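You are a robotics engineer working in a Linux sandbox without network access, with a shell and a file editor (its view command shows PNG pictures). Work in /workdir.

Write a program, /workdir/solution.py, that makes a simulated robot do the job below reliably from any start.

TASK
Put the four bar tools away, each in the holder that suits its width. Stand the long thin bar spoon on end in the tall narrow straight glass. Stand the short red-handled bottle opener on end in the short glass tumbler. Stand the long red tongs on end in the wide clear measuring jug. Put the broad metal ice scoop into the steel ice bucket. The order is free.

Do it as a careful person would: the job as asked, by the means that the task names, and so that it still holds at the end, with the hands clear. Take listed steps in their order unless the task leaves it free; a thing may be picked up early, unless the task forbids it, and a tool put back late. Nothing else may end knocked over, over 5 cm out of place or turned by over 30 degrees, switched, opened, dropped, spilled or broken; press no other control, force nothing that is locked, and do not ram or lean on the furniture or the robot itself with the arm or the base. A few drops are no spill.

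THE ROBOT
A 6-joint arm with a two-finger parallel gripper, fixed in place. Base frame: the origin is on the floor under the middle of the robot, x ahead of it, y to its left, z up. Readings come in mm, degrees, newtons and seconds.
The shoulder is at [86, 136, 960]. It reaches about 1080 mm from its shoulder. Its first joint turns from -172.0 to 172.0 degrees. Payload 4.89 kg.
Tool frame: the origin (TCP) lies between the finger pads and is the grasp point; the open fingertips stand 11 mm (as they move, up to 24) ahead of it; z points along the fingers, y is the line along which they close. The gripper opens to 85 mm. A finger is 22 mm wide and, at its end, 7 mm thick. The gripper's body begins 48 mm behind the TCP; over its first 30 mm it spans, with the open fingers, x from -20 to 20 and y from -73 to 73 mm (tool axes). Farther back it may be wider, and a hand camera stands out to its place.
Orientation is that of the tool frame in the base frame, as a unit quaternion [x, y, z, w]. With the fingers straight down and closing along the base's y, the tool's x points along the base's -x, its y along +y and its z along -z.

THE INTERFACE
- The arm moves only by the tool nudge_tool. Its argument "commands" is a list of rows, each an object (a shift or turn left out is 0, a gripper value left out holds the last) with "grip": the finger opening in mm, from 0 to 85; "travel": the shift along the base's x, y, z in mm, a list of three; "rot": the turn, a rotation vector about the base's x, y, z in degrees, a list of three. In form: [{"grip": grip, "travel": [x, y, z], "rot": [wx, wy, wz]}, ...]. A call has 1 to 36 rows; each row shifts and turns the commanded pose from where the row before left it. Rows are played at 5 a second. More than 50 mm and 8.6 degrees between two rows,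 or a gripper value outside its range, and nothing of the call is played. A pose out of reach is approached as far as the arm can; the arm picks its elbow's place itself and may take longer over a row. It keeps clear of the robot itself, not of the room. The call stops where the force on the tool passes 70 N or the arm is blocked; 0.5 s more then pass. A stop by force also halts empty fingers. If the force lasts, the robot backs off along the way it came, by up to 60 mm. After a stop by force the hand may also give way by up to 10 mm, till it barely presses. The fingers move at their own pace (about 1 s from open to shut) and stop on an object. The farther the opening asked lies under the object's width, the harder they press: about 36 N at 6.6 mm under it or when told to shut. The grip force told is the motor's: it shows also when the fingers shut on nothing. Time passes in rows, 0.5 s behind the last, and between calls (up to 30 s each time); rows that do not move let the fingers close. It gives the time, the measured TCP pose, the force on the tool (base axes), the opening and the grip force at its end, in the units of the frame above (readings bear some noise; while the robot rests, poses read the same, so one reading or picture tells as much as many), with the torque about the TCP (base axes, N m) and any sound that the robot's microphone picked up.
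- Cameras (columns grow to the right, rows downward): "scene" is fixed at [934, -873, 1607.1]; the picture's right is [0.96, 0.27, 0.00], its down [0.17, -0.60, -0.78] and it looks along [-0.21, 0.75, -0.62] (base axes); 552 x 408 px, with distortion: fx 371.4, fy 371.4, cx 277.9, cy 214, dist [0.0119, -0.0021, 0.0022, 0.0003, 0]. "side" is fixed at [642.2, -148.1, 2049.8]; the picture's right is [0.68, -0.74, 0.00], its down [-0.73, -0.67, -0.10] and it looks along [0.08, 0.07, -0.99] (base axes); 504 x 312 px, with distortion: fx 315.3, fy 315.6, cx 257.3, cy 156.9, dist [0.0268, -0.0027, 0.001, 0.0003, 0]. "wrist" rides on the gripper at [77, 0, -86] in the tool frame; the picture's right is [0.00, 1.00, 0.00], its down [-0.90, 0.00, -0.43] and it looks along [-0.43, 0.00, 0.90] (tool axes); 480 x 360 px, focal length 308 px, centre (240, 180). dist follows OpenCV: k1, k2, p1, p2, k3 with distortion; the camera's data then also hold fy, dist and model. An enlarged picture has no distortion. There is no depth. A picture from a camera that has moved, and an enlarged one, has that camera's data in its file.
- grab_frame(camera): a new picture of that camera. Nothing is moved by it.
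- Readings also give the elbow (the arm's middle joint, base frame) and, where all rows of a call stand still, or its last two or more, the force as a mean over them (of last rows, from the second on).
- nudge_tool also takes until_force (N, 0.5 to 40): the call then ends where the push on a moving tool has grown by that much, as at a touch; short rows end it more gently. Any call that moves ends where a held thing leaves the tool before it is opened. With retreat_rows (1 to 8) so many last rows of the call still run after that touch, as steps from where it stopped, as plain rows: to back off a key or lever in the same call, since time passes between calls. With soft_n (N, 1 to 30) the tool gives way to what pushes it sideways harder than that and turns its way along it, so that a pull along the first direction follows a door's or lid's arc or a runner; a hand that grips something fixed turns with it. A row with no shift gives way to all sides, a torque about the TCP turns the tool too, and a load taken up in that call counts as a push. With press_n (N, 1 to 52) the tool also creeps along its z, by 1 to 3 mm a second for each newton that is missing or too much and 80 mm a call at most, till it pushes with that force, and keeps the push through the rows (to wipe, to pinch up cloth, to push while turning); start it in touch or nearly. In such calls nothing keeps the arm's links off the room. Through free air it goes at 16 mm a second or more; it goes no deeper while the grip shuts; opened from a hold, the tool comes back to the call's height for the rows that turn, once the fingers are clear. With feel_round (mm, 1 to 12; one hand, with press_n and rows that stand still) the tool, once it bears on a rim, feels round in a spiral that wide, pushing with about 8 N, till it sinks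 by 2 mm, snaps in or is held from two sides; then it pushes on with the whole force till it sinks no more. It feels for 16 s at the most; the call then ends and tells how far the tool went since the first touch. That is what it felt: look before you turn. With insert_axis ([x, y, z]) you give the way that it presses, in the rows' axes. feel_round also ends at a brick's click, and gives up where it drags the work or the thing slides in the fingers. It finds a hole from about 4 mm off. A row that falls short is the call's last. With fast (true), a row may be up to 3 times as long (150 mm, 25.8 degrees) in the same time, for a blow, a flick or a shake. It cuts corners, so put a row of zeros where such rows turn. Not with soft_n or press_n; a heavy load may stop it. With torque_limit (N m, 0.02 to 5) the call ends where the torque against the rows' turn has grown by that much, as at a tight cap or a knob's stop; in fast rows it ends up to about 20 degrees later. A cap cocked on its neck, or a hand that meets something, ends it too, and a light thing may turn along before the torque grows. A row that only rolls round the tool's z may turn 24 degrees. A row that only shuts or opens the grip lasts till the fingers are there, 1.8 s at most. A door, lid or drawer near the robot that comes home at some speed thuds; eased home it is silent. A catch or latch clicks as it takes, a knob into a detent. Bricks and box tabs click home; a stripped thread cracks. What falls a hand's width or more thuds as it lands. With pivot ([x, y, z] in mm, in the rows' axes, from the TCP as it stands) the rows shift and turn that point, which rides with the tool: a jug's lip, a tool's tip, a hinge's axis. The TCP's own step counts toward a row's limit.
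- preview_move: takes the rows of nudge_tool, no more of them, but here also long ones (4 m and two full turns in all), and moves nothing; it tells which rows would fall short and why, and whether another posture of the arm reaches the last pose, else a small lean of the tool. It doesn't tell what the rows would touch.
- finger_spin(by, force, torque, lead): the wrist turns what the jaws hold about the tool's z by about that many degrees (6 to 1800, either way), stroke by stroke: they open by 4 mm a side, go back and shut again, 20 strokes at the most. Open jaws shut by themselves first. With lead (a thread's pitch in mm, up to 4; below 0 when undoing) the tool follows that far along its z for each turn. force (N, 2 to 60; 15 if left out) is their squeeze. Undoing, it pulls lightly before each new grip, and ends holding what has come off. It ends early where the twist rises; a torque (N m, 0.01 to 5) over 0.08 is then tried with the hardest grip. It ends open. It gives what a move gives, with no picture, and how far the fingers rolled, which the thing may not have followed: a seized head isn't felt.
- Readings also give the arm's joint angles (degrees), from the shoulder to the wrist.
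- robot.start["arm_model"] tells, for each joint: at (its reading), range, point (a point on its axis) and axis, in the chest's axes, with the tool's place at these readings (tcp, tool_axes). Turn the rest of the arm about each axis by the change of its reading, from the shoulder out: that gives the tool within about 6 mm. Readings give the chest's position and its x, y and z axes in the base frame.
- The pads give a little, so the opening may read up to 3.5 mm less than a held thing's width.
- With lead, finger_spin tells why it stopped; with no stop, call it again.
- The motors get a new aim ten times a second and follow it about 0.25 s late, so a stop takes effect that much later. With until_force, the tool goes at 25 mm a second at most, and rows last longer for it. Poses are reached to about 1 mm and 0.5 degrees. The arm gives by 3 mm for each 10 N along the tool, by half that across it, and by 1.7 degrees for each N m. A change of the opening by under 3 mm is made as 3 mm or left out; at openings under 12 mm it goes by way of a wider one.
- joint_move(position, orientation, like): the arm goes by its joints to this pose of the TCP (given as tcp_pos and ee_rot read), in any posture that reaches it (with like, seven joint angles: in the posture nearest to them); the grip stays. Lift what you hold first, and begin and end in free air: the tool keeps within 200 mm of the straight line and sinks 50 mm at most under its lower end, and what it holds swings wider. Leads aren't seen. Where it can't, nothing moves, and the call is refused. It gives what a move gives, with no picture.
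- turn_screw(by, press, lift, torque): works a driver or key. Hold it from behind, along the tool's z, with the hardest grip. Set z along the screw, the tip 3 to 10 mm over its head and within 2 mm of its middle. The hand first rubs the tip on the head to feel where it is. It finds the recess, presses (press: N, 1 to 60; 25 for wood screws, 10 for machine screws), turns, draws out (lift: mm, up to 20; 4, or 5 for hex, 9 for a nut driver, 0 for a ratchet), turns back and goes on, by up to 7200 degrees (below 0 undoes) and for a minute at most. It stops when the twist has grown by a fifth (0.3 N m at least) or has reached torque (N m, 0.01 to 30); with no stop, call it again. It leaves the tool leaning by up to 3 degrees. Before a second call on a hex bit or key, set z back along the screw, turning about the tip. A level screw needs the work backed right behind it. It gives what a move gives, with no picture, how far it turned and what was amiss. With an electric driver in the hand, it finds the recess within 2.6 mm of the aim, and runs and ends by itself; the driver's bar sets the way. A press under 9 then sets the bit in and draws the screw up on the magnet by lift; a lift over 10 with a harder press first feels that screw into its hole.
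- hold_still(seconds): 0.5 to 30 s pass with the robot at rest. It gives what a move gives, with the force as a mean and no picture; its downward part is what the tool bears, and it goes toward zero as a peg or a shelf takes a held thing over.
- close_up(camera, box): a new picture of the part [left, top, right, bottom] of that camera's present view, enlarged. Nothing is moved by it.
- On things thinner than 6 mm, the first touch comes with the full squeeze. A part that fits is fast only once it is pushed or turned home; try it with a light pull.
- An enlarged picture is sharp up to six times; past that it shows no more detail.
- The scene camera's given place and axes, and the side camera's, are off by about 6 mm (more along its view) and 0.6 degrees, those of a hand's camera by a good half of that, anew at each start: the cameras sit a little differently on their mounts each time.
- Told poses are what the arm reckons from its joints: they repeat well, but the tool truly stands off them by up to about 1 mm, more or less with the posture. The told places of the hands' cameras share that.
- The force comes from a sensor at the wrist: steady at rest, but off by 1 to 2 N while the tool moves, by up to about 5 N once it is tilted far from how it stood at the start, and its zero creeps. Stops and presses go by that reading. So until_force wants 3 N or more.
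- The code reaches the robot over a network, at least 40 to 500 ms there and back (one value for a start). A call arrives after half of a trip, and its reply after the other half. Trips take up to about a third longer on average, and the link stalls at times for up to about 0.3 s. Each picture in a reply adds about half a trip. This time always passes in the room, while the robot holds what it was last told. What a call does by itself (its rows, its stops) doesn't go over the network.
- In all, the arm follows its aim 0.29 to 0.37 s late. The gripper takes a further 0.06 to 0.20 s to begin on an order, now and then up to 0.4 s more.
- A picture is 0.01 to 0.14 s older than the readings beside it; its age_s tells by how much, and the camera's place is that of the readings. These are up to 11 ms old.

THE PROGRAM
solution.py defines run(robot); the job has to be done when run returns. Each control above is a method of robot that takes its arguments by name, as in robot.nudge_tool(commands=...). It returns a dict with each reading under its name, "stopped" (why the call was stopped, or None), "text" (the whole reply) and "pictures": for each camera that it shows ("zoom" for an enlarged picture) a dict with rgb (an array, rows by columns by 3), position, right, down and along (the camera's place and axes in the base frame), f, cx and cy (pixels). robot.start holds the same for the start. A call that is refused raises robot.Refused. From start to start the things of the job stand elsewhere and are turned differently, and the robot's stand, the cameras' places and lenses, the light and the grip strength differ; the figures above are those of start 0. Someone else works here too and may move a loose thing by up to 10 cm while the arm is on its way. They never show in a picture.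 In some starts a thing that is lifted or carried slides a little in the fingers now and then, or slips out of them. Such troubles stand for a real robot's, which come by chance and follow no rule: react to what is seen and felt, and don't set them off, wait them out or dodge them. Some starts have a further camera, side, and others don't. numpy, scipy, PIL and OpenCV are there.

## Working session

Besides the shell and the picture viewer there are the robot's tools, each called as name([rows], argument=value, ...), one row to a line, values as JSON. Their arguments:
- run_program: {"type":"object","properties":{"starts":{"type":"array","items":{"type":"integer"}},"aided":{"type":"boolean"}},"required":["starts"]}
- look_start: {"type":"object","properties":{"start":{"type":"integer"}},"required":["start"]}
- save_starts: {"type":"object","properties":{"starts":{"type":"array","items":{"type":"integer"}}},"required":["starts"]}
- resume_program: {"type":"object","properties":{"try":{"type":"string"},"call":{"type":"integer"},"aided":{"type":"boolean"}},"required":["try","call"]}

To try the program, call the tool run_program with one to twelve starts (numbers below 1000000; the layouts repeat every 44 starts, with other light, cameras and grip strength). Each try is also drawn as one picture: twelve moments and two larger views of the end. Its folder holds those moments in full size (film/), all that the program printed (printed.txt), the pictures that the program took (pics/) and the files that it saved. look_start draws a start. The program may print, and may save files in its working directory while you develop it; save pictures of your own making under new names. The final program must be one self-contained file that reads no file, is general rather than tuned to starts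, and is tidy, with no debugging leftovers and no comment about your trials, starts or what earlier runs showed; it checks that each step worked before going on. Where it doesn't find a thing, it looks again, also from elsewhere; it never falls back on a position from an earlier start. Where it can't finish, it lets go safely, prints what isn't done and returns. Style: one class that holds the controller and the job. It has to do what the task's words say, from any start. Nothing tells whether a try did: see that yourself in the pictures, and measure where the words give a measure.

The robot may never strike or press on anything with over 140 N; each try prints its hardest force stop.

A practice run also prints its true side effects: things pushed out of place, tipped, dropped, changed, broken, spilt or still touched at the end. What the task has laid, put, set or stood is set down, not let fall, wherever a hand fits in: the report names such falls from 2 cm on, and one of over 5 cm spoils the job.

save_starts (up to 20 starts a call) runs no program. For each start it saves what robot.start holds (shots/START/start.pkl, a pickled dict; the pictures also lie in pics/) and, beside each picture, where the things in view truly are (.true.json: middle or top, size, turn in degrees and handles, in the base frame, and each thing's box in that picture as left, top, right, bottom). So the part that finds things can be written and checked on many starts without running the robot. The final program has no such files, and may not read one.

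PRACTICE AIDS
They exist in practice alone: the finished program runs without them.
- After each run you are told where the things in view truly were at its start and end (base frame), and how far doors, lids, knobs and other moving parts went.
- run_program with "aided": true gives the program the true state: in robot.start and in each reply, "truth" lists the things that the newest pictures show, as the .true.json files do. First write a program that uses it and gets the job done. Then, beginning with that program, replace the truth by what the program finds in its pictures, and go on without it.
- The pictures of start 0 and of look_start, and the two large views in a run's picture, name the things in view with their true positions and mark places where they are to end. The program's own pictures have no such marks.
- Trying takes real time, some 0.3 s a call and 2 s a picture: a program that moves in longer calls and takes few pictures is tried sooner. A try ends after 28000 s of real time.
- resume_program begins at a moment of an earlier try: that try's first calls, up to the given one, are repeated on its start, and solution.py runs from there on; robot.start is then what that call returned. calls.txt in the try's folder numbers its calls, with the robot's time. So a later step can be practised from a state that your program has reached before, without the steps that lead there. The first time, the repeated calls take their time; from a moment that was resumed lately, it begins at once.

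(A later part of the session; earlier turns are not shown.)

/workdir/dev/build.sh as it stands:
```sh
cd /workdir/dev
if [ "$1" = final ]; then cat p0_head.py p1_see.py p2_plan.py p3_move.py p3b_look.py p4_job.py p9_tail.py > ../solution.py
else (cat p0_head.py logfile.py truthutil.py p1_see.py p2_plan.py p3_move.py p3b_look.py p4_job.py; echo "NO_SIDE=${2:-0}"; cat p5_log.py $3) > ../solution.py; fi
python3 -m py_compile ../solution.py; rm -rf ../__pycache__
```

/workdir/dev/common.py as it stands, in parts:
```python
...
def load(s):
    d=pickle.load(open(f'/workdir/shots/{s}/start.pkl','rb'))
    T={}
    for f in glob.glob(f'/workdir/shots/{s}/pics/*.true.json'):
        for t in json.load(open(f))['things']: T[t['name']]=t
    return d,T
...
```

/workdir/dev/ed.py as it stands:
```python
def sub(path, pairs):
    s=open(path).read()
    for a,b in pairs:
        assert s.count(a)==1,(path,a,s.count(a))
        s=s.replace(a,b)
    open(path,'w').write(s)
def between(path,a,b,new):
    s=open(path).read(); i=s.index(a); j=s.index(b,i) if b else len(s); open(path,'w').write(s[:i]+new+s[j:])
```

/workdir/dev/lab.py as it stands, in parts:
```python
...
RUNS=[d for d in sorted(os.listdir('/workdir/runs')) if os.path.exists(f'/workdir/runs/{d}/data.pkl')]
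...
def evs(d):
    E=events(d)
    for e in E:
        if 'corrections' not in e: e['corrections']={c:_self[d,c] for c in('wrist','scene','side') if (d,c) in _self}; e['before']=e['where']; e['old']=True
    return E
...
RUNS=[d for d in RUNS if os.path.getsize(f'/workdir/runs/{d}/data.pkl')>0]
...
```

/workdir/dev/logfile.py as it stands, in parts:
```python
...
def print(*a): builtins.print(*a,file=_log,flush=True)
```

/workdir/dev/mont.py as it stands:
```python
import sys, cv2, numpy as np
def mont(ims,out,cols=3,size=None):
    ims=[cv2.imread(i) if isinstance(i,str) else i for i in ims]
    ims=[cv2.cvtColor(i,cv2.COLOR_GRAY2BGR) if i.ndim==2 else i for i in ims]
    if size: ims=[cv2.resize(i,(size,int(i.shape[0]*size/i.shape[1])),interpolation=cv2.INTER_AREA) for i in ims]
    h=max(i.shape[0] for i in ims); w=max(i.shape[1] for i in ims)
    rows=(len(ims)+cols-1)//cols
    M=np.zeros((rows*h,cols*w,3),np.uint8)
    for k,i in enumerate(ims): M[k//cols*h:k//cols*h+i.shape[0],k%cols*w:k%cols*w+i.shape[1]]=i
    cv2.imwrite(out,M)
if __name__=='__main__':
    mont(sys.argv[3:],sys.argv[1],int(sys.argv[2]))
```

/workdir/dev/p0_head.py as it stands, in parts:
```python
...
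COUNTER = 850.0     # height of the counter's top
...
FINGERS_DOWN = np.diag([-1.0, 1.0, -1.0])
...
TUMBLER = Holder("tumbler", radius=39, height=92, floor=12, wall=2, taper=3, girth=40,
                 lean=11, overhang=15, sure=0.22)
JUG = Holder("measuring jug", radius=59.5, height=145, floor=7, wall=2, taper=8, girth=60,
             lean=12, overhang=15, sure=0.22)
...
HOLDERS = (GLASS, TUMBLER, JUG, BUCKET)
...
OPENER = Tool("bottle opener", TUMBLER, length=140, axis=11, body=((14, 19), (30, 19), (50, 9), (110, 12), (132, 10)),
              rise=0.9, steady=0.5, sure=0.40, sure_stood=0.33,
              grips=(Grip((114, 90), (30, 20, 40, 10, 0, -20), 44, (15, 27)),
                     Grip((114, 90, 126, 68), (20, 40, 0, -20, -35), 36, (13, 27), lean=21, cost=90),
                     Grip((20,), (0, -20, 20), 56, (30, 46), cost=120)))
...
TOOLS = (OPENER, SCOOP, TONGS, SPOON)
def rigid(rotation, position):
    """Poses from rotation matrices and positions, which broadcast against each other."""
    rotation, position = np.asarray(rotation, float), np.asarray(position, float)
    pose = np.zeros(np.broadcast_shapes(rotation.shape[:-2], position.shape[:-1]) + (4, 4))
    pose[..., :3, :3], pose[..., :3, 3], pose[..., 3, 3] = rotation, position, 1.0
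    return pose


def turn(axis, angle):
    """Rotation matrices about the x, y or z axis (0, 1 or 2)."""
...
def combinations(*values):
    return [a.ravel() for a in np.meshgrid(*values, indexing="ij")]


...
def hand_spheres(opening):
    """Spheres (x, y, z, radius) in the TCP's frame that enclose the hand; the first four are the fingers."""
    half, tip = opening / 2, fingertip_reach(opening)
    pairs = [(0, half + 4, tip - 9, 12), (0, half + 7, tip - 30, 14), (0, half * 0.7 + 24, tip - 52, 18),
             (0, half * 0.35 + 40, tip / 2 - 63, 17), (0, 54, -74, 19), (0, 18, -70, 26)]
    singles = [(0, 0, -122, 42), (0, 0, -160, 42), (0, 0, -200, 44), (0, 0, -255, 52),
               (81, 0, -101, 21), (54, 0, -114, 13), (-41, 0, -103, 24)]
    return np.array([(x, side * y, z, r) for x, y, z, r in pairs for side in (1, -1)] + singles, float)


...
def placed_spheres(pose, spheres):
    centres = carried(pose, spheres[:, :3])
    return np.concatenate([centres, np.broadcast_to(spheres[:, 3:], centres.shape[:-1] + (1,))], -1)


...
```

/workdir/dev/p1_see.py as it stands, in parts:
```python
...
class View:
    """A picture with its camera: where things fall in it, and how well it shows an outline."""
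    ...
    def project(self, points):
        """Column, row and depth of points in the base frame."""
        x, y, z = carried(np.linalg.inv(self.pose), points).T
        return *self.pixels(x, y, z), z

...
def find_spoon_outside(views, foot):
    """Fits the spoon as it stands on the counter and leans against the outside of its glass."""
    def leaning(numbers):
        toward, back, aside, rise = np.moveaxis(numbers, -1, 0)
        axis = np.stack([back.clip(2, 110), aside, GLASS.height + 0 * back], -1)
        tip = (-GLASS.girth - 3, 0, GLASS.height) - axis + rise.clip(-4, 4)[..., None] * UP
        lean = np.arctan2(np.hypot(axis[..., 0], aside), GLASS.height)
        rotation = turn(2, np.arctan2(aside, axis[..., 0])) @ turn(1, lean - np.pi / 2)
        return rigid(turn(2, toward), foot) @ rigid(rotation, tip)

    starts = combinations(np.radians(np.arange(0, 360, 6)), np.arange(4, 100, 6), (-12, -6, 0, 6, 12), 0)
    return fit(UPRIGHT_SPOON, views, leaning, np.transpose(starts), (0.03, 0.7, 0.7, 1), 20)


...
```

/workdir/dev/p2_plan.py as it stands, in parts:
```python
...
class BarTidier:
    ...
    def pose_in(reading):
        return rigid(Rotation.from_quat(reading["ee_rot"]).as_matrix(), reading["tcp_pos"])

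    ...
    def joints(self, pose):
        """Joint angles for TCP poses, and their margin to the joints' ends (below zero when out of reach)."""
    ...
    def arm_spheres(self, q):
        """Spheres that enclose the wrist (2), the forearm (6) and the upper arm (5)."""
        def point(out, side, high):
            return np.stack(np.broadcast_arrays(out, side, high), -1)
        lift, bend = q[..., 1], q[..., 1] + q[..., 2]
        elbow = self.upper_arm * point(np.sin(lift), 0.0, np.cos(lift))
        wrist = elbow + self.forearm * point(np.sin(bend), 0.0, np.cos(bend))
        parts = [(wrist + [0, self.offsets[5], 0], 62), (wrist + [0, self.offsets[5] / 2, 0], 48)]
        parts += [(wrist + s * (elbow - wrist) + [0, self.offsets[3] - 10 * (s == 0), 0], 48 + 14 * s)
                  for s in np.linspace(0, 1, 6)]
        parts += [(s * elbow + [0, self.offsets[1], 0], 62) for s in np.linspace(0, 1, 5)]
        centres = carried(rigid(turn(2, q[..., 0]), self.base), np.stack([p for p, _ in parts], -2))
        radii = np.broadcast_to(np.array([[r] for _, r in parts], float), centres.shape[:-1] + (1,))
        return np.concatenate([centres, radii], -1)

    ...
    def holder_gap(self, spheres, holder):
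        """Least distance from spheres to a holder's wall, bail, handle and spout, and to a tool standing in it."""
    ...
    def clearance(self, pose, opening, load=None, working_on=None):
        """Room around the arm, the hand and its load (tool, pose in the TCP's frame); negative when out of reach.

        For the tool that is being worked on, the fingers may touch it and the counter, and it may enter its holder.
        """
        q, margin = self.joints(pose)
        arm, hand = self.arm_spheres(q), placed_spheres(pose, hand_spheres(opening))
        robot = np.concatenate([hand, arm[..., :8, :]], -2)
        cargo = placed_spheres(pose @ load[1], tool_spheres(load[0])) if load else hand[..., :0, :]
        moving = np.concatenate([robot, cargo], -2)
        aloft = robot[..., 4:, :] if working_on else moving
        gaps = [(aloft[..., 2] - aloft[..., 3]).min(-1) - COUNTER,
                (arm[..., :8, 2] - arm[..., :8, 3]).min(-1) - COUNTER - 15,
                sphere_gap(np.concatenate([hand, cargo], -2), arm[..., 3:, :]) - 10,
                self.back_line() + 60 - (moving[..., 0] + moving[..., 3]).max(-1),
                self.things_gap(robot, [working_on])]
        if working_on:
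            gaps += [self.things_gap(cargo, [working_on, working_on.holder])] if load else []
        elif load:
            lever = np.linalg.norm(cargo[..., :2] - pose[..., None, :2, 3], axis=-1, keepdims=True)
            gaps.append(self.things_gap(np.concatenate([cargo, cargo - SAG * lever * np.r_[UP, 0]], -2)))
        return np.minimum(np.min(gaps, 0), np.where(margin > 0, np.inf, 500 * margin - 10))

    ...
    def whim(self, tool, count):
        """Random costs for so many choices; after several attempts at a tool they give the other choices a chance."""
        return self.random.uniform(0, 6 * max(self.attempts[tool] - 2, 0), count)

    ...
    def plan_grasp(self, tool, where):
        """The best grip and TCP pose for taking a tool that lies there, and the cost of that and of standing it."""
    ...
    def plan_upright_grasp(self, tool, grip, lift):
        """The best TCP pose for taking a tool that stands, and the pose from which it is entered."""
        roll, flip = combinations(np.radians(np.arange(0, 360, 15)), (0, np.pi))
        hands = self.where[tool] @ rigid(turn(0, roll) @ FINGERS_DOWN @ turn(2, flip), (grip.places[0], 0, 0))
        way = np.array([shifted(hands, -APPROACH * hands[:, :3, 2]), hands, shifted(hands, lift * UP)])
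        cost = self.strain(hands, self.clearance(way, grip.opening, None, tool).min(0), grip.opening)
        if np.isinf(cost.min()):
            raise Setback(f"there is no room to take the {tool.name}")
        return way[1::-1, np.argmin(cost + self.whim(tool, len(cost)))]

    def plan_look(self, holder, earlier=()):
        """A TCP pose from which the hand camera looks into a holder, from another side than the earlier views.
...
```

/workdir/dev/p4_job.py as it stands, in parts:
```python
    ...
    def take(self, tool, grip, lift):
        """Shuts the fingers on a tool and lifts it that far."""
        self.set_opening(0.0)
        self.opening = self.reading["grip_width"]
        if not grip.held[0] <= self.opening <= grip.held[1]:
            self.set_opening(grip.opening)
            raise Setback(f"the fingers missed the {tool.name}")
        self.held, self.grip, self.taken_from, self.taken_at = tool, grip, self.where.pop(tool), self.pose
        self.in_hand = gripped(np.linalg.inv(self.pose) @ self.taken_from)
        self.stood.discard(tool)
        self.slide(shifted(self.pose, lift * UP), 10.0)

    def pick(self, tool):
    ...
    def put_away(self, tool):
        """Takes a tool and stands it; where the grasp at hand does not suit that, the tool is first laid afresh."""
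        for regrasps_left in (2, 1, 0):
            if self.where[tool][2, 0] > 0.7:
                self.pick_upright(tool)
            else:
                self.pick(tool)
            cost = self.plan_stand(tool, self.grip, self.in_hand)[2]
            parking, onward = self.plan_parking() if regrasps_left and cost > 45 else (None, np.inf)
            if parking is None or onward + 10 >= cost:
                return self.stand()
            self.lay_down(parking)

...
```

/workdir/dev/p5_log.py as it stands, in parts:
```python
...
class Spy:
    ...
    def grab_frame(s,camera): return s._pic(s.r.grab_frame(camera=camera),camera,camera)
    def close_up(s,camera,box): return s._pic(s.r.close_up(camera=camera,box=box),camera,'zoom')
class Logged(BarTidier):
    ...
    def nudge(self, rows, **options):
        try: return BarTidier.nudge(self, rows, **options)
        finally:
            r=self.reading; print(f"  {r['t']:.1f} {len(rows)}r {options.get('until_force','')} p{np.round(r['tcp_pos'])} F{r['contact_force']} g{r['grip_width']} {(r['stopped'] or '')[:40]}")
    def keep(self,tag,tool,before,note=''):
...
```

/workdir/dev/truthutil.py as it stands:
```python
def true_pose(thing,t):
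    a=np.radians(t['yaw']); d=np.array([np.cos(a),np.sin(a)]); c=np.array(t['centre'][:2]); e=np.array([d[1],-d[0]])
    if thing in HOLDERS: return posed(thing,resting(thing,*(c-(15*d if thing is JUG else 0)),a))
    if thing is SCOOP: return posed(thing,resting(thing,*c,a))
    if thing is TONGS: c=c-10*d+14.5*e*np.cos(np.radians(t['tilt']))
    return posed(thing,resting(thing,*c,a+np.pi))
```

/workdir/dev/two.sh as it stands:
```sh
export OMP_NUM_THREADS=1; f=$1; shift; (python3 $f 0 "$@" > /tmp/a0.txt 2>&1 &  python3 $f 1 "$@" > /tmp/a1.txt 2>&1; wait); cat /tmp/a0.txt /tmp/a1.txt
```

```bash
cd /workdir/dev; cat > /workdir/solution.py <<'E'
import numpy as np
def run(robot):
    r=robot.start
    print({k:r[k] for k in r if k not in('pictures','text','truth','arm_model')})
    robot.close_up(camera='scene',box=[130,60,400,260])
    if 'side' in robot.start.get('pictures',{}): robot.grab_frame(camera='side')
E
cat > s_x.py <<'E'
from lab import *
E=[e for e in evs('027_start7') if e['tag']=='held'][-3]
P=E['shots'][0]['pose']; np.set_printoptions(precision=2,suppress=True)
print(P)
for p in ([879,-353,1083],[959,-412,1076]):
    Q=rigid(P[:3,:3],p); q,m=BOT.joints(Q); print(np.degrees(q),m); print(BOT.arm_spheres(q)[:5])
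print(BOT.wrist_link,BOT.hand_length,BOT.offsets,BOT.base)
E
python3 s_x.py
```

```text
[[  -0.      0.5     0.87  822.6 ]
 [   0.16    0.86   -0.49 -415.1 ]
 [  -0.99    0.14   -0.08 1254.1 ]
 [   0.      0.      0.      1.  ]]
[-32.83  48.63  78.73 212.67  86.81   7.57] 0.5642923998027833
[[ 662.45 -229.33 1003.1    62.  ]
 [ 626.14 -285.62 1003.1    48.  ]
 [ 588.2  -344.42 1003.1    48.  ]
 [ 541.26 -302.24 1050.67   50.8 ]
 [ 488.9  -268.46 1098.23   53.6 ]]
[-33.31  61.55  53.56 200.43  86.33   7.53] 0.6710499955761866
[[ 742.49 -288.27  996.1    62.  ]
 [ 705.7  -344.25  996.1    48.  ]
 [ 667.27 -402.74  996.1    48.  ]
 [ 613.44 -355.4  1029.37   50.8 ]
 [ 554.12 -316.42 1062.65   53.6 ]]
99.98521999999998 242.02213000000015 [  0.   137.97 137.97   7.     6.98 133.97 134.05] [ 60.   -0.1 960. ]
```

resume_program(try="027_start7", call=233, aided=true)

```text
start 7: the program ran to its end; ended at 469 s after 1 calls; force stops 0; side effects: tumbler was pushed out of place; tumbler is still touched; picture: runs/028_start7/film.png
truly, at the start (base frame, mm): bar spoon middle [532.0, -462.0, 854.0], turned 0.0 degrees; tall glass middle [966.0, -377.0, 925.0], turned -114.0 degrees; bottle opener middle [531.0, -317.0, 862.0], turned -66.0 degrees; tumbler middle [716.0, -364.0, 896.0], turned -92.0 degrees; tongs middle [523.0, -134.0, 863.0], turned -20.0 degrees; measuring jug middle [902.0, -181.0, 922.0], turned -55.0 degrees; ice scoop middle [563.0, 230.0, 871.0], turned -36.0 degrees; ice bucket middle [931.0, 240.0, 945.0], turned 121.0 degrees
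truly, at the end (base frame, mm): bar spoon middle [949.0, -408.0, 993.0], turned -110.0 degrees; tall glass middle [966.0, -377.0, 925.0], turned -114.0 degrees; bottle opener middle [531.0, -317.0, 862.0], turned -66.0 degrees; tumbler middle [770.0, -401.0, 896.0], turned -89.0 degrees; tongs middle [523.0, -134.0, 863.0], turned -20.0 degrees; measuring jug middle [902.0, -181.0, 922.0], turned -55.0 degrees; ice scoop middle [563.0, 230.0, 871.0], turned -36.0 degrees; ice bucket middle [931.0, 240.0, 945.0], turned 121.0 degrees; lime cordial pump middle [1119.0, -400.0, 1040.0], slid to -0.0 (shut 0.0, open 18.0); sugar syrup pump middle [1119.0, -250.0, 1040.0], slid to -0.0 (shut 0.0, open 18.0); lime cordial jar middle [1140.0, -400.0, 932.0], turned -90.0 degrees; sugar syrup jar middle [1140.0, -250.0, 932.0], turned -90.0 degrees; gantry curacao push bar middle [1124.0, -20.0, 1019.0], slid to -0.0 (shut 0.0, open 12.0); sponge middle [740.0, -720.0, 866.0]; cocktail glass middle [1350.0, -530.0, 920.0], turned -90.0 degrees
truly, parts that move: ice bucket handle turns from 93 (shut) to -93 (open) degrees: 93 at the start, 93 to 93 on the way, 93 at the end; lime cordial pump slides from 0 (shut) to 18 (open) mm: -0 at the start, -0 to -0 on the way, -0 at the end; sugar syrup pump slides from 0 (shut) to 18 (open) mm: -0 at the start, -0 to -0 on the way, -0 at the end; gantry curacao push bar slides from 0 (shut) to 12 (open) mm: -0 at the start, -0 to -0 on the way, -0 at the end; bar power switch turns from 0 (shut) to 90 (open) degrees: 90 at the start, 90 to 90 on the way, 90 at the end
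{'stopped': None, 't': 469.2, 'tcp_pos': [958.8, -411.9, 1076.4], 'ee_rot': [0.217, 0.7, -0.227, 0.641], 'contact_force': [-7.5, 2.2, -2.2], 'wrist_torque': [-0.21, -0.32, 0.37], 'grip_width': 29.9, 'gripper_force': 0.1, 'joint angles': [-31.0, 62.6, 0.0, 51.6, 199.9, 95.8, -1.9], 'elbow': [387.0, -187.9, 1155.9], "joints allow a turn about the tool's z of": [170.0, -170.0], 'the forearm leant on something, up to 7 N': '', 'chest position': [-0.1, -0.0, 959.9], 'chest axes': [[1.0, 0.0, 0.0], [0.0, 1.0, 0.0], [0.0, 0.0, 1.0]]}
```

```bash
cd /workdir/runs/028_start7; ls pics film; cd ../../dev; cat > s_x.py <<'E'
from lab import *
import json,glob
r={'tcp_pos': [958.8, -411.9, 1076.4], 'ee_rot': [0.217, 0.7, -0.227, 0.641]}
P=BOT.pose_in(r); q,m=BOT.joints(P); np.set_printoptions(precision=1,suppress=True); print(np.degrees(q)); S=BOT.arm_spheres(q); print(S[:8])
BOT.where={TUMBLER:rigid(np.eye(3),[770,-401,850]),OPENER:np.eye(4)}
print([round(float(BOT.holder_gap(S[k:k+1],TUMBLER)),1) for k in range(8)])
f=sorted(glob.glob('/workdir/runs/028_start7/pics/*zoom.png'))[-1]; j=json.load(open(f[:-3]+'json')); print(j)
im=cv2.imread(f); j['rgb']=im
v=View(j); 
for u,w,z,rad in zip(*v.project(S[:,:3]),S[:,3]): cv2.circle(im,(int(u),int(w)),int(v.focal[0]*rad/z),(0,255,0),1)
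cv2.imwrite('m.png',cv2.resize(im,None,fx=1.6,fy=1.6))
E
python3 s_x.py
```

```text
film:
00_0s.png
01_20s.png
02_40s.png
03_82s.png
04_114s.png
05_137s.png
06_176s.png
07_212s.png
08_288s.png
09_338s.png
10_421s.png
11_469s.png

pics:
272_zoom.json
272_zoom.png
[-31.   62.6  51.6 199.9  95.7  -1.8]
[[ 758.9 -263.7  994.8   62. ]
 [ 724.4 -321.1  994.8   48. ]
 [ 688.4 -381.1  994.8   48. ]
 [ 632.2 -335.7 1026.9   50.8]
 [ 571.  -298.9 1059.1   53.6]
 [ 509.7 -262.1 1091.2   56.4]
 [ 448.4 -225.3 1123.4   59.2]
 [ 387.1 -188.5 1155.5   62. ]]
[48.0, 24.8, 19.4, 88.9, 163.1, 238.0, 313.2, 388.5]
{'position': [515.4, -784.5, 1775.9], 'right': [0.9513, -0.3083, 0.0], 'down': [-0.2242, -0.692, -0.6862], 'along': [0.2115, 0.6528, -0.7274], 'f': 680.0, 'cx': 302.3, 'cy': 316.1, 'age_s': 0.04}
```

View /workdir/dev/m.png

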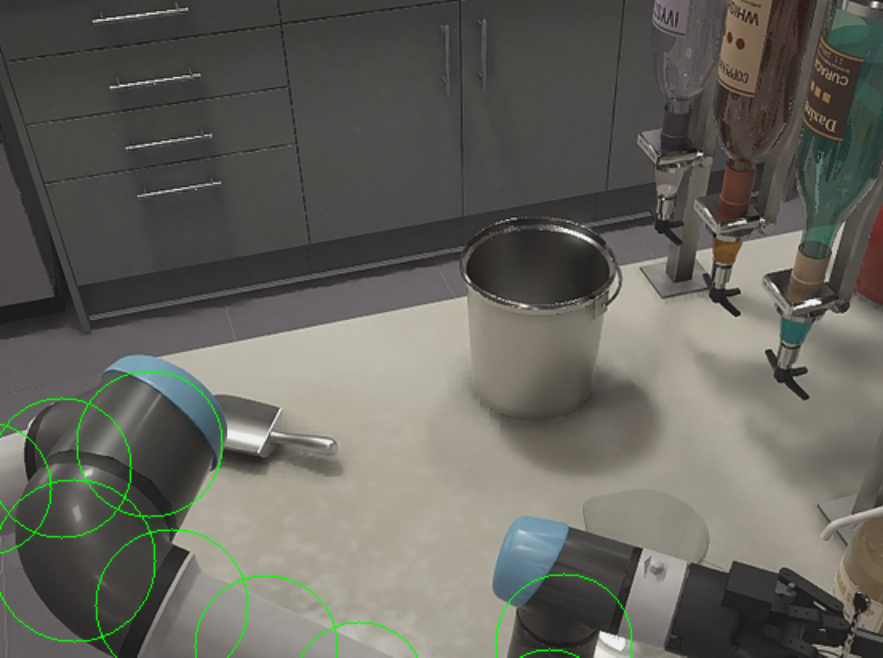

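```bash
cd /workdir/dev; cat > /workdir/solution.py <<'E'
def run(robot):
    robot.close_up(camera='scene',box=[225,205,395,345])
    try: robot.close_up(camera='side',box=[150,60,400,260])
    except Exception as e: print(e)
E
sed -i 's#028_start7/pics/\*zoom.png.))\[-1\]#029_start7/pics/*zoom.png'"'"'))[0]#' s_x.py; grep -n glob s_x.py
```

```text
2:import json,glob
7:f=sorted(glob.glob('/workdir/runs/029_start7/pics/*zoom.png'))[0]; j=json.load(open(f[:-3]+'json')); print(j)
```

resume_program(try="027_start7", call=233, aided=true)

```text
start 7: the program ran to its end; ended at 470 s after 2 calls; force stops 0; side effects: tumbler was pushed out of place; tumbler is still touched; picture: runs/029_start7/film.png
truly, at the start (base frame, mm): bar spoon middle [532.0, -462.0, 854.0], turned 0.0 degrees; tall glass middle [966.0, -377.0, 925.0], turned -114.0 degrees; bottle opener middle [531.0, -317.0, 862.0], turned -66.0 degrees; tumbler middle [716.0, -364.0, 896.0], turned -92.0 degrees; tongs middle [523.0, -134.0, 863.0], turned -20.0 degrees; measuring jug middle [902.0, -181.0, 922.0], turned -55.0 degrees; ice scoop middle [563.0, 230.0, 871.0], turned -36.0 degrees; ice bucket middle [931.0, 240.0, 945.0], turned 121.0 degrees
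truly, at the end (base frame, mm): bar spoon middle [949.0, -408.0, 993.0], turned -110.0 degrees; tall glass middle [966.0, -377.0, 925.0], turned -114.0 degrees; bottle opener middle [531.0, -317.0, 862.0], turned -66.0 degrees; tumbler middle [770.0, -401.0, 896.0], turned -89.0 degrees; tongs middle [523.0, -134.0, 863.0], turned -20.0 degrees; measuring jug middle [902.0, -181.0, 922.0], turned -55.0 degrees; ice scoop middle [563.0, 230.0, 871.0], turned -36.0 degrees; ice bucket middle [931.0, 240.0, 945.0], turned 121.0 degrees; lime cordial pump middle [1119.0, -400.0, 1040.0], slid to -0.0 (shut 0.0, open 18.0); sugar syrup pump middle [1119.0, -250.0, 1040.0], slid to -0.0 (shut 0.0, open 18.0); lime cordial jar middle [1140.0, -400.0, 932.0], turned -90.0 degrees; sugar syrup jar middle [1140.0, -250.0, 932.0], turned -90.0 degrees; gantry curacao push bar middle [1124.0, -20.0, 1019.0], slid to -0.0 (shut 0.0, open 12.0); sponge middle [740.0, -720.0, 866.0]; cocktail glass middle [1350.0, -530.0, 920.0], turned -90.0 degrees
truly, parts that move: lime cordial pump slides from 0 (shut) to 18 (open) mm: -0 at the start, -0 to -0 on the way, -0 at the end; sugar syrup pump slides from 0 (shut) to 18 (open) mm: -0 at the start, -0 to -0 on the way, -0 at the end; gantry curacao push bar slides from 0 (shut) to 12 (open) mm: -0 at the start, -0 to -0 on the way, -0 at the end
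```

```bash
cd /workdir/dev; python3 s_x.py | tail -1; ls ../runs/029_start7/pics
```

```text
{'position': [515.4, -784.5, 1775.9], 'right': [0.9513, -0.3083, 0.0], 'down': [-0.2242, -0.692, -0.6862], 'along': [0.2115, 0.6528, -0.7274], 'f': 978.0, 'cx': 181.7, 'cy': 26.8, 'age_s': 0.04}
272_zoom.json
272_zoom.png
273_zoom.json
273_zoom.png
```

View /workdir/dev/m.png

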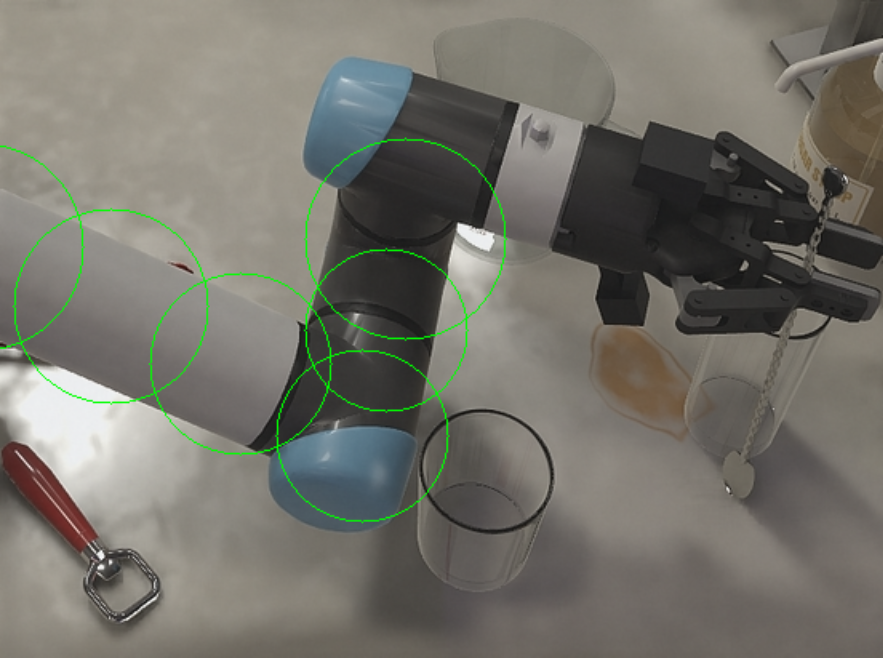

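```bash
cd /workdir/dev; cat t_plan.py; cat > s_gap.py <<'E'
from lab import *
rows=[]
for d in [r for r in RUNS if r[:3]>='007']:
    for e in evs(d):
        if e['tag'] not in('held','landed','pre'): continue
        P=e['shots'][-1]['pose']; S=np.r_[BOT.arm_spheres(BOT.joints(P)[0])[:5],placed_spheres(P,hand_spheres(40))[12:]]
        BOT.where={h:true_pose(h,e['truth'][h.name]) for h in HOLDERS if h.name in e['truth']}
        if JUG in BOT.where and 'measuring jug' in e['where']: BOT.where[JUG]=e['where']['measuring jug']
        for t in TOOLS: BOT.where[t]=np.eye(4)
        g=[min(float(BOT.holder_gap(S[k:k+1],h)) for h in HOLDERS if h in BOT.where) for k in range(len(S))]
        c=S[:,2]-S[:,3]-COUNTER
        rows.append((d,e['tool'],np.array(g),c))
G=np.array([r[2] for r in rows]); C=np.array([r[3] for r in rows]); print(len(rows))
for k in range(G.shape[1]):
    o=np.argsort(G[:,k])[:5]; print(k,[(rows[i][0],int(G[i,k])) for i in o],'counter',np.sort(C[:,k])[:3].round())
E
python3 s_gap.py; sh two.sh t_plan.py | tail -50
```

```text
import sys,time
from common import load
exec(open('p0_head.py').read()+open('p2_plan.py').read()+open('truthutil.py').read())
class R: pass
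def setpose(b,P): b.reading=dict(b.reading,tcp_pos=P[:3,3],ee_rot=Rotation.from_matrix(P[:3,:3]).as_quat())
import pickle; A=pickle.load(open('room.pkl','rb'))
for s in range(int(sys.argv[1]),44,2):
    d,T=load(s); r=R(); r.start=d; b=BarTidier(r)
    b.where={t:true_pose(t,T[t.name]) for t in TOOLS+HOLDERS}
    out=[];t0=time.time(); todo=list(TOOLS); to=0; tr=0; n=0
    while todo and n<8:
        n+=1
        t1=time.time(); t=b.next_tool(todo); to+=time.time()-t1
        try:
            gr,g,c=b.plan_grasp(t,b.where[t]); b.opening=gr.opening; b.grip=gr
            if g is None: raise Setback(t.name)
            ih=np.linalg.inv(g)@b.where[t]
            G=np.linalg.inv(ih); r1=b.clearance(g,gr.opening,None,t)
            t1=time.time()
            n1=len(b.route(b.approach(g,APPROACH))); setpose(b,shifted(g,LIFT*UP)); b.held=t;b.in_hand=ih; b.taken_from=b.where.pop(t)
            hv,h,c=b.plan_stand(t,gr,ih)
            if c>45:
                p,c2=b.plan_parking()
                if c2+10<c:
                    b.route(shifted(p,LIFT*UP)); b.held=None; b.where[t]=p@ih; setpose(b,b.approach(p,APPROACH)); out.append(f'RELAY {t.name[-5:]} {c:.0f}>{c2:.0f}'); continue
            if hv is None or not np.isfinite(c): raise Setback('stand '+t.name)
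            w=b.route(hv); tr+=time.time()-t1
            hs=placed_spheres(np.concatenate([w,[h]]),hand_spheres(gr.opening)); xm=(hs[...,0]+hs[...,3]).max()+A[s%44][0,2]
            out.append(f"{t.name[-3:]}{'*'*t.grips.index(gr)} a{np.degrees(np.arcsin(-G[0,2])):.0f}{'U' if G[0,0]<0 else 'L'} r{r1:.0f}/{b.clearance(h,gr.opening,(t,ih),t):.0f} c{c:.0f}"+(f" X{xm:.0f}" if xm>1020 else ''))
            b.held=None; setpose(b,b.withdrawn(h,t,ih,RETREAT)); todo.remove(t)
        except Setback as e: out.append('FAIL '+str(e)); b.held=None; todo.remove(t)
    print(s,'|'.join(out),f'{to:.0f}s')
1418
0 [('018_start37', 17), ('014_start23', 28), ('027_start7', 29), ('018_start23', 30), ('015_start32', 30)] counter [42. 44. 44.]
1 [('027_start7', 32), ('009_start11', 33), ('009_start11', 33), ('009_start7', 34), ('021_start31', 47)] counter [56. 58. 58.]
2 [('009_start11', 19), ('009_start11', 20), ('021_start31', 35), ('027_start7', 38), ('009_start11', 38)] counter [56. 58. 58.]
3 [('009_start11', 75), ('021_start31', 84), ('009_start11', 90), ('009_start7', 99), ('027_start7', 103)] counter [72. 86. 88.]
4 [('009_start11', 142), ('013_start22', 147), ('014_start22', 149), ('021_start31', 149), ('009_start11', 164)] counter [ 85. 111. 111.]
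5 [('026_start210', 0), ('009_start11', 12), ('012_start8', 23), ('018_start37', 24), ('009_start6', 24)] counter [71. 71. 75.]
6 [('026_start210', 9), ('009_start11', 19), ('012_start21', 21), ('013_start21', 21), ('009_start7', 27)] counter [ 97.  97. 104.]
7 [('012_start21', 10), ('013_start21', 11), ('008_start10', 27), ('012_start16', 36), ('026_start210', 37)] counter [116. 121. 121.]
8 [('012_start21', 16), ('013_start21', 17), ('014_start28', 31), ('008_start10', 37), ('014_start30', 49)] counter [101. 149. 150.]
9 [('015_start32', 13), ('027_start30', 18), ('012_start14', 26), ('013_start5', 27), ('015_start31', 28)] counter [27. 27. 27.]
10 [('015_start32', 25), ('013_start25', 41), ('027_start30', 41), ('012_start14', 43), ('015_start31', 44)] counter [62. 62. 63.]
11 [('026_start210', -1), ('009_start11', 16), ('018_start39', 17), ('014_start22', 17), ('014_start23', 18)] counter [52. 52. 52.]
0 ner a30U r34/17 c23|oop a42U r30/16 c25|ngs a20U r42/32 c16|oon a0U r34/32 c25 9s
2 ner a30U r34/11 c73 X1020|oop a42L r25/30 c21|ngs a20U r42/33 c16|oon a0U r34/33 c20 10s
4 ner a30L r34/19 c20|oop a35L r33/9 c49|ngs a20U r42/29 c18|oon a0U r34/27 c19 5s
6 ner a0U r8/15 c34|oop a42U r30/16 c40|ngs a20U r42/30 c17|oon a0U r34/33 c19 6s
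8 ner a40L r7/17 c59|oop a42L r25/30 c20|ngs a20U r42/33 c17|oon a0U r34/39 c19 8s
10 ner a30U r34/19 c23|RELAY scoop inf>40|oop a42U r30/16 c25|ngs a10U r19/36 c28|oon a0U r34/42 c18 8s
12 ner a30U r34/17 c23|oop a42U r30/16 c25|ngs a20U r42/33 c16|oon a0U r34/33 c28 6s
14 ner a30U r33/17 c23|oop a35U r33/12 c33|ngs a30L r39/47 c23|oon a0U r34/27 c19 5s
16 ner a30U r34/17 c31|oop a28L r15/12 c34|ngs a20U r42/32 c17|oon a0U r34/43 c19 8s
18 RELAY pener 80>33|ner a30U r34/19 c21|oop a42U r30/16 c41|ngs a10L r43/30 c20|oon a0U r34/38 c19 9s
20 ner a30L r34/19 c21|oop a42U r30/16 c25|ngs a10L r43/28 c23|oon a0U r34/21 c30 8s
22 oop a42U r30/16 c25|ngs a30U r39/34 c15|ner a20U r28/19 c24|oon a0U r34/22 c25 12s
24 ner a30U r34/19 c23|oop a42L r14/30 c21|ngs a20U r42/31 c21|oon a0U r34/38 c19 10s
26 ner a0U r7/15 c33|oop a42U r30/16 c25|ngs a20U r42/33 c16|oon a0U r34/36 c24 7s
28 oop a42U r30/16 c40|ner a30L r34/19 c21|ngs a20U r42/33 c16|oon a0U r34/21 c41 7s
30 ner a30L r34/19 c20|oop a42U r28/16 c40|ngs a20L r42/36 c18|oon a0U r34/31 c19 10s
32 ner a30U r12/11 c72|RELAY scoop inf>40|oop a42U r30/16 c25|ngs a20U r42/33 c17|oon a0U r34/36 c21 8s
34 ner a30U r34/19 c21|oop a42U r30/16 c32|ngs a20U r42/32 c18|oon a0U r34/22 c28 9s
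36 ner a30U r34/22 c25|oop a42U r30/16 c25|ngs a20U r42/33 c17|oon a0U r34/36 c20 7s
38 ner a30U r29/17 c23|oop a42U r30/16 c40|ngs a20L r42/30 c21|oon a0U r34/36 c20 9s
40 ner a30L r34/19 c23|RELAY scoop inf>49|oop a42U r30/16 c34|ngs a20U r42/33 c16|oon a0U r34/25 c27 10s
42 ner a30U r34/19 c23|RELAY scoop inf>55|oop a42U r30/16 c40|ngs a30L r39/32 c19|oon a0U r34/37 c18 8s
1 ner a30U r34/17 c23|oop a42U r27/16 c25|ngs a20U r42/31 c18|oon a0U r34/41 c18 8s
3 RELAY pener 74>44|ner a30U r34/17 c31|oop a42U r30/16 c25|ngs a20U r42/33 c16|oon a0U r34/45 c18 14s
5 ner a30U r28/17 c23|oop a42U r30/16 c40|ngs a20L r17/36 c18|oon a0U r34/30 c21 7s
7 oop a42U r30/16 c25|ngs a10L r43/30 c22|oon a0U r34/23 c49|ner a30L r34/17 c23 10s
9 ner a30U r34/19 c23|ngs a20U r42/33 c16|oop a42U r30/16 c25|oon a0U r34/26 c34 9s
11 ner a10U r9/14 c60|oop a42U r30/16 c25|ngs a20U r42/30 c17|oon a0U r34/34 c20 7s
13 ner a30U r34/16 c37|oop a42U r30/16 c25|ngs a20U r42/33 c16|oon a0U r34/44 c18 9s
15 ner a40U r30/16 c45|oop a42L r25/13 c33|ngs a10L r43/30 c19|oon a0U r34/34 c20 7s
17 ner a30U r34/17 c23|oop a42U r30/16 c42|ngs a20U r42/36 c18|oon a0U r34/24 c22 9s
19 ner a30L r20/19 c21|oop a42U r30/16 c43|ngs a20L r42/36 c18|oon a-0L r33/16 c28 8s
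21 ner a30U r34/17 c23|RELAY scoop inf>38|oop a35L r33/21 c25|ngs a20U r42/33 c16|oon a0U r34/32 c30 X1023 8s
23 ner a30L r34/17 c23|oop a42L r25/26 c23|ngs a20U r42/31 c17|RELAY spoon inf>40|oon a0U r34/24 c28 9s
25 ner a30U r34/19 c22|oop a35U r33/12 c58 X1057|ngs a10L r43/30 c25|oon a0U r34/23 c25 7s
27 ner a30U r28/17 c31|oop a42L r25/30 c20|ngs a20U r42/30 c17|oon a0U r34/32 c20 10s
29 ner a30L r34/19 c24|oop a28L r35/16 c27|ngs a20U r42/32 c16|oon a0U r34/32 c18 8s
31 ner a-0L r36/17 c29|oop a42U r30/16 c35|ngs a20U r42/33 c16|oon a0U r34/17 c30 9s
33 oop a42U r27/16 c25|ner a30L r34/19 c23|ngs a20L r42/27 c22|oon a0U r34/26 c27 8s
35 ner a30U r17/17 c24|oop a42U r30/16 c25|ngs a10L r43/30 c22|oon a0U r27/28 c31 10s
37 ner a30L r34/17 c41|oop a35L r33/21 c26|ngs a20U r42/33 c17|oon a0U r34/34 c20 9s
39 ner a30U r17/19 c23|oop a35L r33/21 c25|ngs a20U r42/28 c17|oon a0U r34/32 c17 7s
41 ner a30U r34/16 c37 X1021|oop a42U r30/16 c25|ngs a20U r42/31 c17|oon a0U r34/32 c18 8s
43 ner a10U r19/18 c25|oop a42U r30/16 c25|ngs a20U r42/33 c16|oon a0U r34/20 c39 11s
```

```bash
cd /workdir/dev; cp /tmp/a0.txt /tmp/b0.txt; cp /tmp/a1.txt /tmp/b1.txt; cat > /tmp/e1.py <<'E'
from ed import *
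sub('p2_plan.py',[
('''        parts = [(wrist + [0, self.offsets[5], 0], 62), (wrist + [0, self.offsets[5] / 2, 0], 48)]
        parts += [(wrist + s * (elbow - wrist) + [0, self.offsets[3] - 10 * (s == 0), 0], 48 + 14 * s)
                  for s in np.linspace(0, 1, 6)]
''','''        parts = [(wrist + [0, self.offsets[5], 0], 70), (wrist + [0, self.offsets[5] / 2, 0], 62)]
        parts += [(wrist + s * (elbow - wrist) + [0, self.offsets[3], 0], 62 if s else 76)
                  for s in np.linspace(0, 1, 6)]
'''),
('- COUNTER - 15,','- COUNTER - 10,'),
('arm[..., 3:, :]) - 10,','arm[..., 3:, :]),'),
])
sub('p0_head.py',[('(0, 0, -200, 44), (0, 0, -255, 52)','(0, 0, -200, 48), (0, 0, -255, 58)')])
E
PYTHONPATH=. python3 /tmp/e1.py; sh two.sh t_plan.py > /tmp/n.txt; cat /tmp/b0.txt /tmp/b1.txt | sed 's/ [0-9]*s$//' > /tmp/o.txt; sed -i 's/ [0-9]*s$//' /tmp/n.txt; python3 - <<'E'
import re
o=open('/tmp/o.txt').read().splitlines(); n=open('/tmp/n.txt').read().splitlines()
for a,b in zip(o,n):
    ca=sum(map(int,re.findall(r' c(\d+)',a))); cb=sum(map(int,re.findall(r' c(\d+)',b)))
    if abs(ca-cb)>8 or a.count('|')!=b.count('|') or 'FAIL' in b or a.count('X')!=b.count('X'): print(a); print(b); print()
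E
```

```text
22 oop a42U r30/16 c25|ngs a30U r39/34 c15|ner a20U r28/19 c24|oon a0U r34/22 c25
22 oop a42U r30/16 c25|ngs a30U r39/30 c17|ner a20U r28/19 c24|oon a0U r34/20 c33

32 ner a30U r12/11 c72|RELAY scoop inf>40|oop a42U r30/16 c25|ngs a20U r42/33 c17|oon a0U r34/36 c21
32 RELAY pener inf>84|ner a40U r30/15 c69|RELAY scoop inf>40|oop a42U r30/16 c25|ngs a20U r42/33 c17|oon a0U r34/32 c22

34 ner a30U r34/19 c21|oop a42U r30/16 c32|ngs a20U r42/32 c18|oon a0U r34/22 c28
34 ner a30U r34/19 c21|oop a42U r30/16 c32|ngs a20U r42/33 c18|oon a0U r34/20 c37

40 ner a30L r34/19 c23|RELAY scoop inf>49|oop a42U r30/16 c34|ngs a20U r42/33 c16|oon a0U r34/25 c27
40 ner a30L r34/19 c23|RELAY scoop inf>49|oop a42U r30/16 c34|ngs a20U r42/33 c17|oon a0U r34/17 c35

11 ner a10U r9/14 c60|oop a42U r30/16 c25|ngs a20U r42/30 c17|oon a0U r34/34 c20
11 RELAY pener 81>53|ner a40U r30/16 c38|oop a42U r30/16 c25|ngs a30U r39/31 c16|oon a0U r34/35 c21

21 ner a30U r34/17 c23|RELAY scoop inf>38|oop a35L r33/21 c25|ngs a20U r42/33 c16|oon a0U r34/32 c30 X1023
21 ner a30U r34/17 c23|RELAY scoop inf>38|oop a35L r33/21 c25|ngs a20U r42/33 c16|oon a0U r34/26 c32

23 ner a30L r34/17 c23|oop a42L r25/26 c23|ngs a20U r42/31 c17|RELAY spoon inf>40|oon a0U r34/24 c28
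23 ner a30L r34/17 c23|oop a42L r25/26 c23|ngs a20U r42/24 c20|RELAY spoon inf>48|oon a0U r34/17 c36

31 ner a-0L r36/17 c29|oop a42U r30/16 c35|ngs a20U r42/33 c16|oon a0U r34/17 c30
31 ner a-0L r36/17 c29|oop a42U r30/16 c35|ngs a20U r42/32 c17|oon a0U r34/14 c39
```

```bash
cd /workdir/dev; cat > t_bind.py <<'E'
import sys,time
from common import load
src=open('p0_head.py').read()+open('p2_plan.py').read()+open('truthutil.py').read()
class R: pass
for name,subs in [('new',[]),('hand old',[('(0, 0, -200, 48), (0, 0, -255, 58)','(0, 0, -200, 44), (0, 0, -255, 52)')]),('wrist old',[('0], 70)','0], 62)'),('0], 62)]','0], 48)]')]),('fore old',[('62 if s else 76','55 if s else 48')])]:
    s2=src
    for a,b in subs: assert a in s2; s2=s2.replace(a,b)
    g={}; exec(s2,g)
    out=[]
    for s in (32,11,2):
        d,T=load(s); r=R(); r.start=d; b=g['BarTidier'](r)
        b.where={t:g['true_pose'](t,T[t.name]) for t in g['TOOLS']+g['HOLDERS']}
        out.append(round(b.plan_grasp(g['OPENER'],b.where[g['OPENER']])[2]))
    print(name,out)
print({k:(v['centre'],v.get('yaw')) for k,v in load(32)[1].items() if k in [t.name for t in g['TOOLS']+g['HOLDERS']]})
E
python3 t_bind.py
```

```text
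new [116, 120, 98]
hand old [116, 114, 98]
wrist old [95, 120, 98]
fore old [116, 99, 98]
{'bar spoon': ([583.0, -436.0, 854.0], -1.0), 'tall glass': ([912.0, -404.0, 925.0], -154.0), 'bottle opener': ([692.0, -224.0, 862.0], -147.0), 'tumbler': ([1020.0, -388.0, 896.0], 167.0), 'tongs': ([637.0, -66.0, 865.0], 6.0), 'measuring jug': ([886.0, -206.0, 922.0], 111.0), 'ice scoop': ([682.0, 223.0, 871.0], -3.0), 'ice bucket': ([983.0, 329.0, 945.0], 145.0)}
```

```bash
cd /workdir/dev; cat > /tmp/e1.py <<'E'
from ed import *
sub('p2_plan.py',[
('0], 70), (wrist + [0, self.offsets[5] / 2, 0], 62)]','0], 68), (wrist + [0, self.offsets[5] / 2, 0], 58)]'),
('''        roll, flip = combinations(np.radians(np.arange(0, 360, 15)), (0, np.pi))
        hands = self.where[tool] @ rigid(turn(0, roll) @ FINGERS_DOWN @ turn(2, flip), (grip.places[0], 0, 0))
''','''        roll, slant, flip = combinations(np.radians(np.arange(0, 360, 15)), np.radians((0, 15, 30)), (0, np.pi))
        rotation = turn(0, roll) @ turn(1, slant) @ FINGERS_DOWN @ turn(2, flip)
        hands = self.where[tool] @ rigid(rotation, (grip.places[0], 0, 0))
'''),
('np.argmin(cost + self.whim(tool, len(cost)))]\n\n    def plan_look','np.argmin(cost + 10 * slant + self.whim(tool, len(cost)))]\n\n    def plan_look')])
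sub('p1_see.py',[('back.clip(2, 110), aside,','back.clip(2, 60), aside.clip(-20, 20),'),('np.hypot(axis[..., 0], aside)','np.hypot(axis[..., 0], axis[..., 1])'),('np.arctan2(aside, axis[..., 0])','np.arctan2(axis[..., 1], axis[..., 0])'),('np.arange(4, 100, 6)','np.arange(4, 60, 6)')])
sub('p4_job.py',[('''        self.stood.discard(tool)
''',''),('''        for regrasps_left in (2, 1, 0):
''','''        self.stood.discard(tool)
        for regrasps_left in (2, 1, 0):
''')])
sub('p5_log.py',[('''{(r['stopped'] or '')[:40]}")''','''{(r['stopped'] or '')[:40]} {['LEANT '+k for k in r if 'lean' in k] or ''}")''')])
E
PYTHONPATH=. python3 /tmp/e1.py; grep -n -A14 'def find_spoon_outside' p1_see.py; sh build.sh dev 0; cat short.sh
```

```text
332:def find_spoon_outside(views, foot):
333-    """Fits the spoon as it stands on the counter and leans against the outside of its glass."""
334-    def leaning(numbers):
335-        toward, back, aside, rise = np.moveaxis(numbers, -1, 0)
336-        axis = np.stack([back.clip(2, 60), aside.clip(-20, 20), GLASS.height + 0 * back], -1)
337-        tip = (-GLASS.girth - 3, 0, GLASS.height) - axis + rise.clip(-4, 4)[..., None] * UP
338-        lean = np.arctan2(np.hypot(axis[..., 0], axis[..., 1]), GLASS.height)
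339-        rotation = turn(2, np.arctan2(axis[..., 1], axis[..., 0])) @ turn(1, lean - np.pi / 2)
340-        return rigid(turn(2, toward), foot) @ rigid(rotation, tip)
341-
342-    starts = combinations(np.radians(np.arange(0, 360, 6)), np.arange(4, 60, 6), (-12, -6, 0, 6, 12), 0)
343-    return fit(UPRIGHT_SPOON, views, leaning, np.transpose(starts), (0.03, 0.7, 0.7, 1), 20)
344-
345-
346-def find_held(tool, views, hand, in_hand):
sed -e 's/: the force on the tool changed by as much as was asked; the commanded pose now lies on the row.s line, as far along as the tool got//' -e "s/{'until_force': \(.\).0}/UF\1/" "$@"
```

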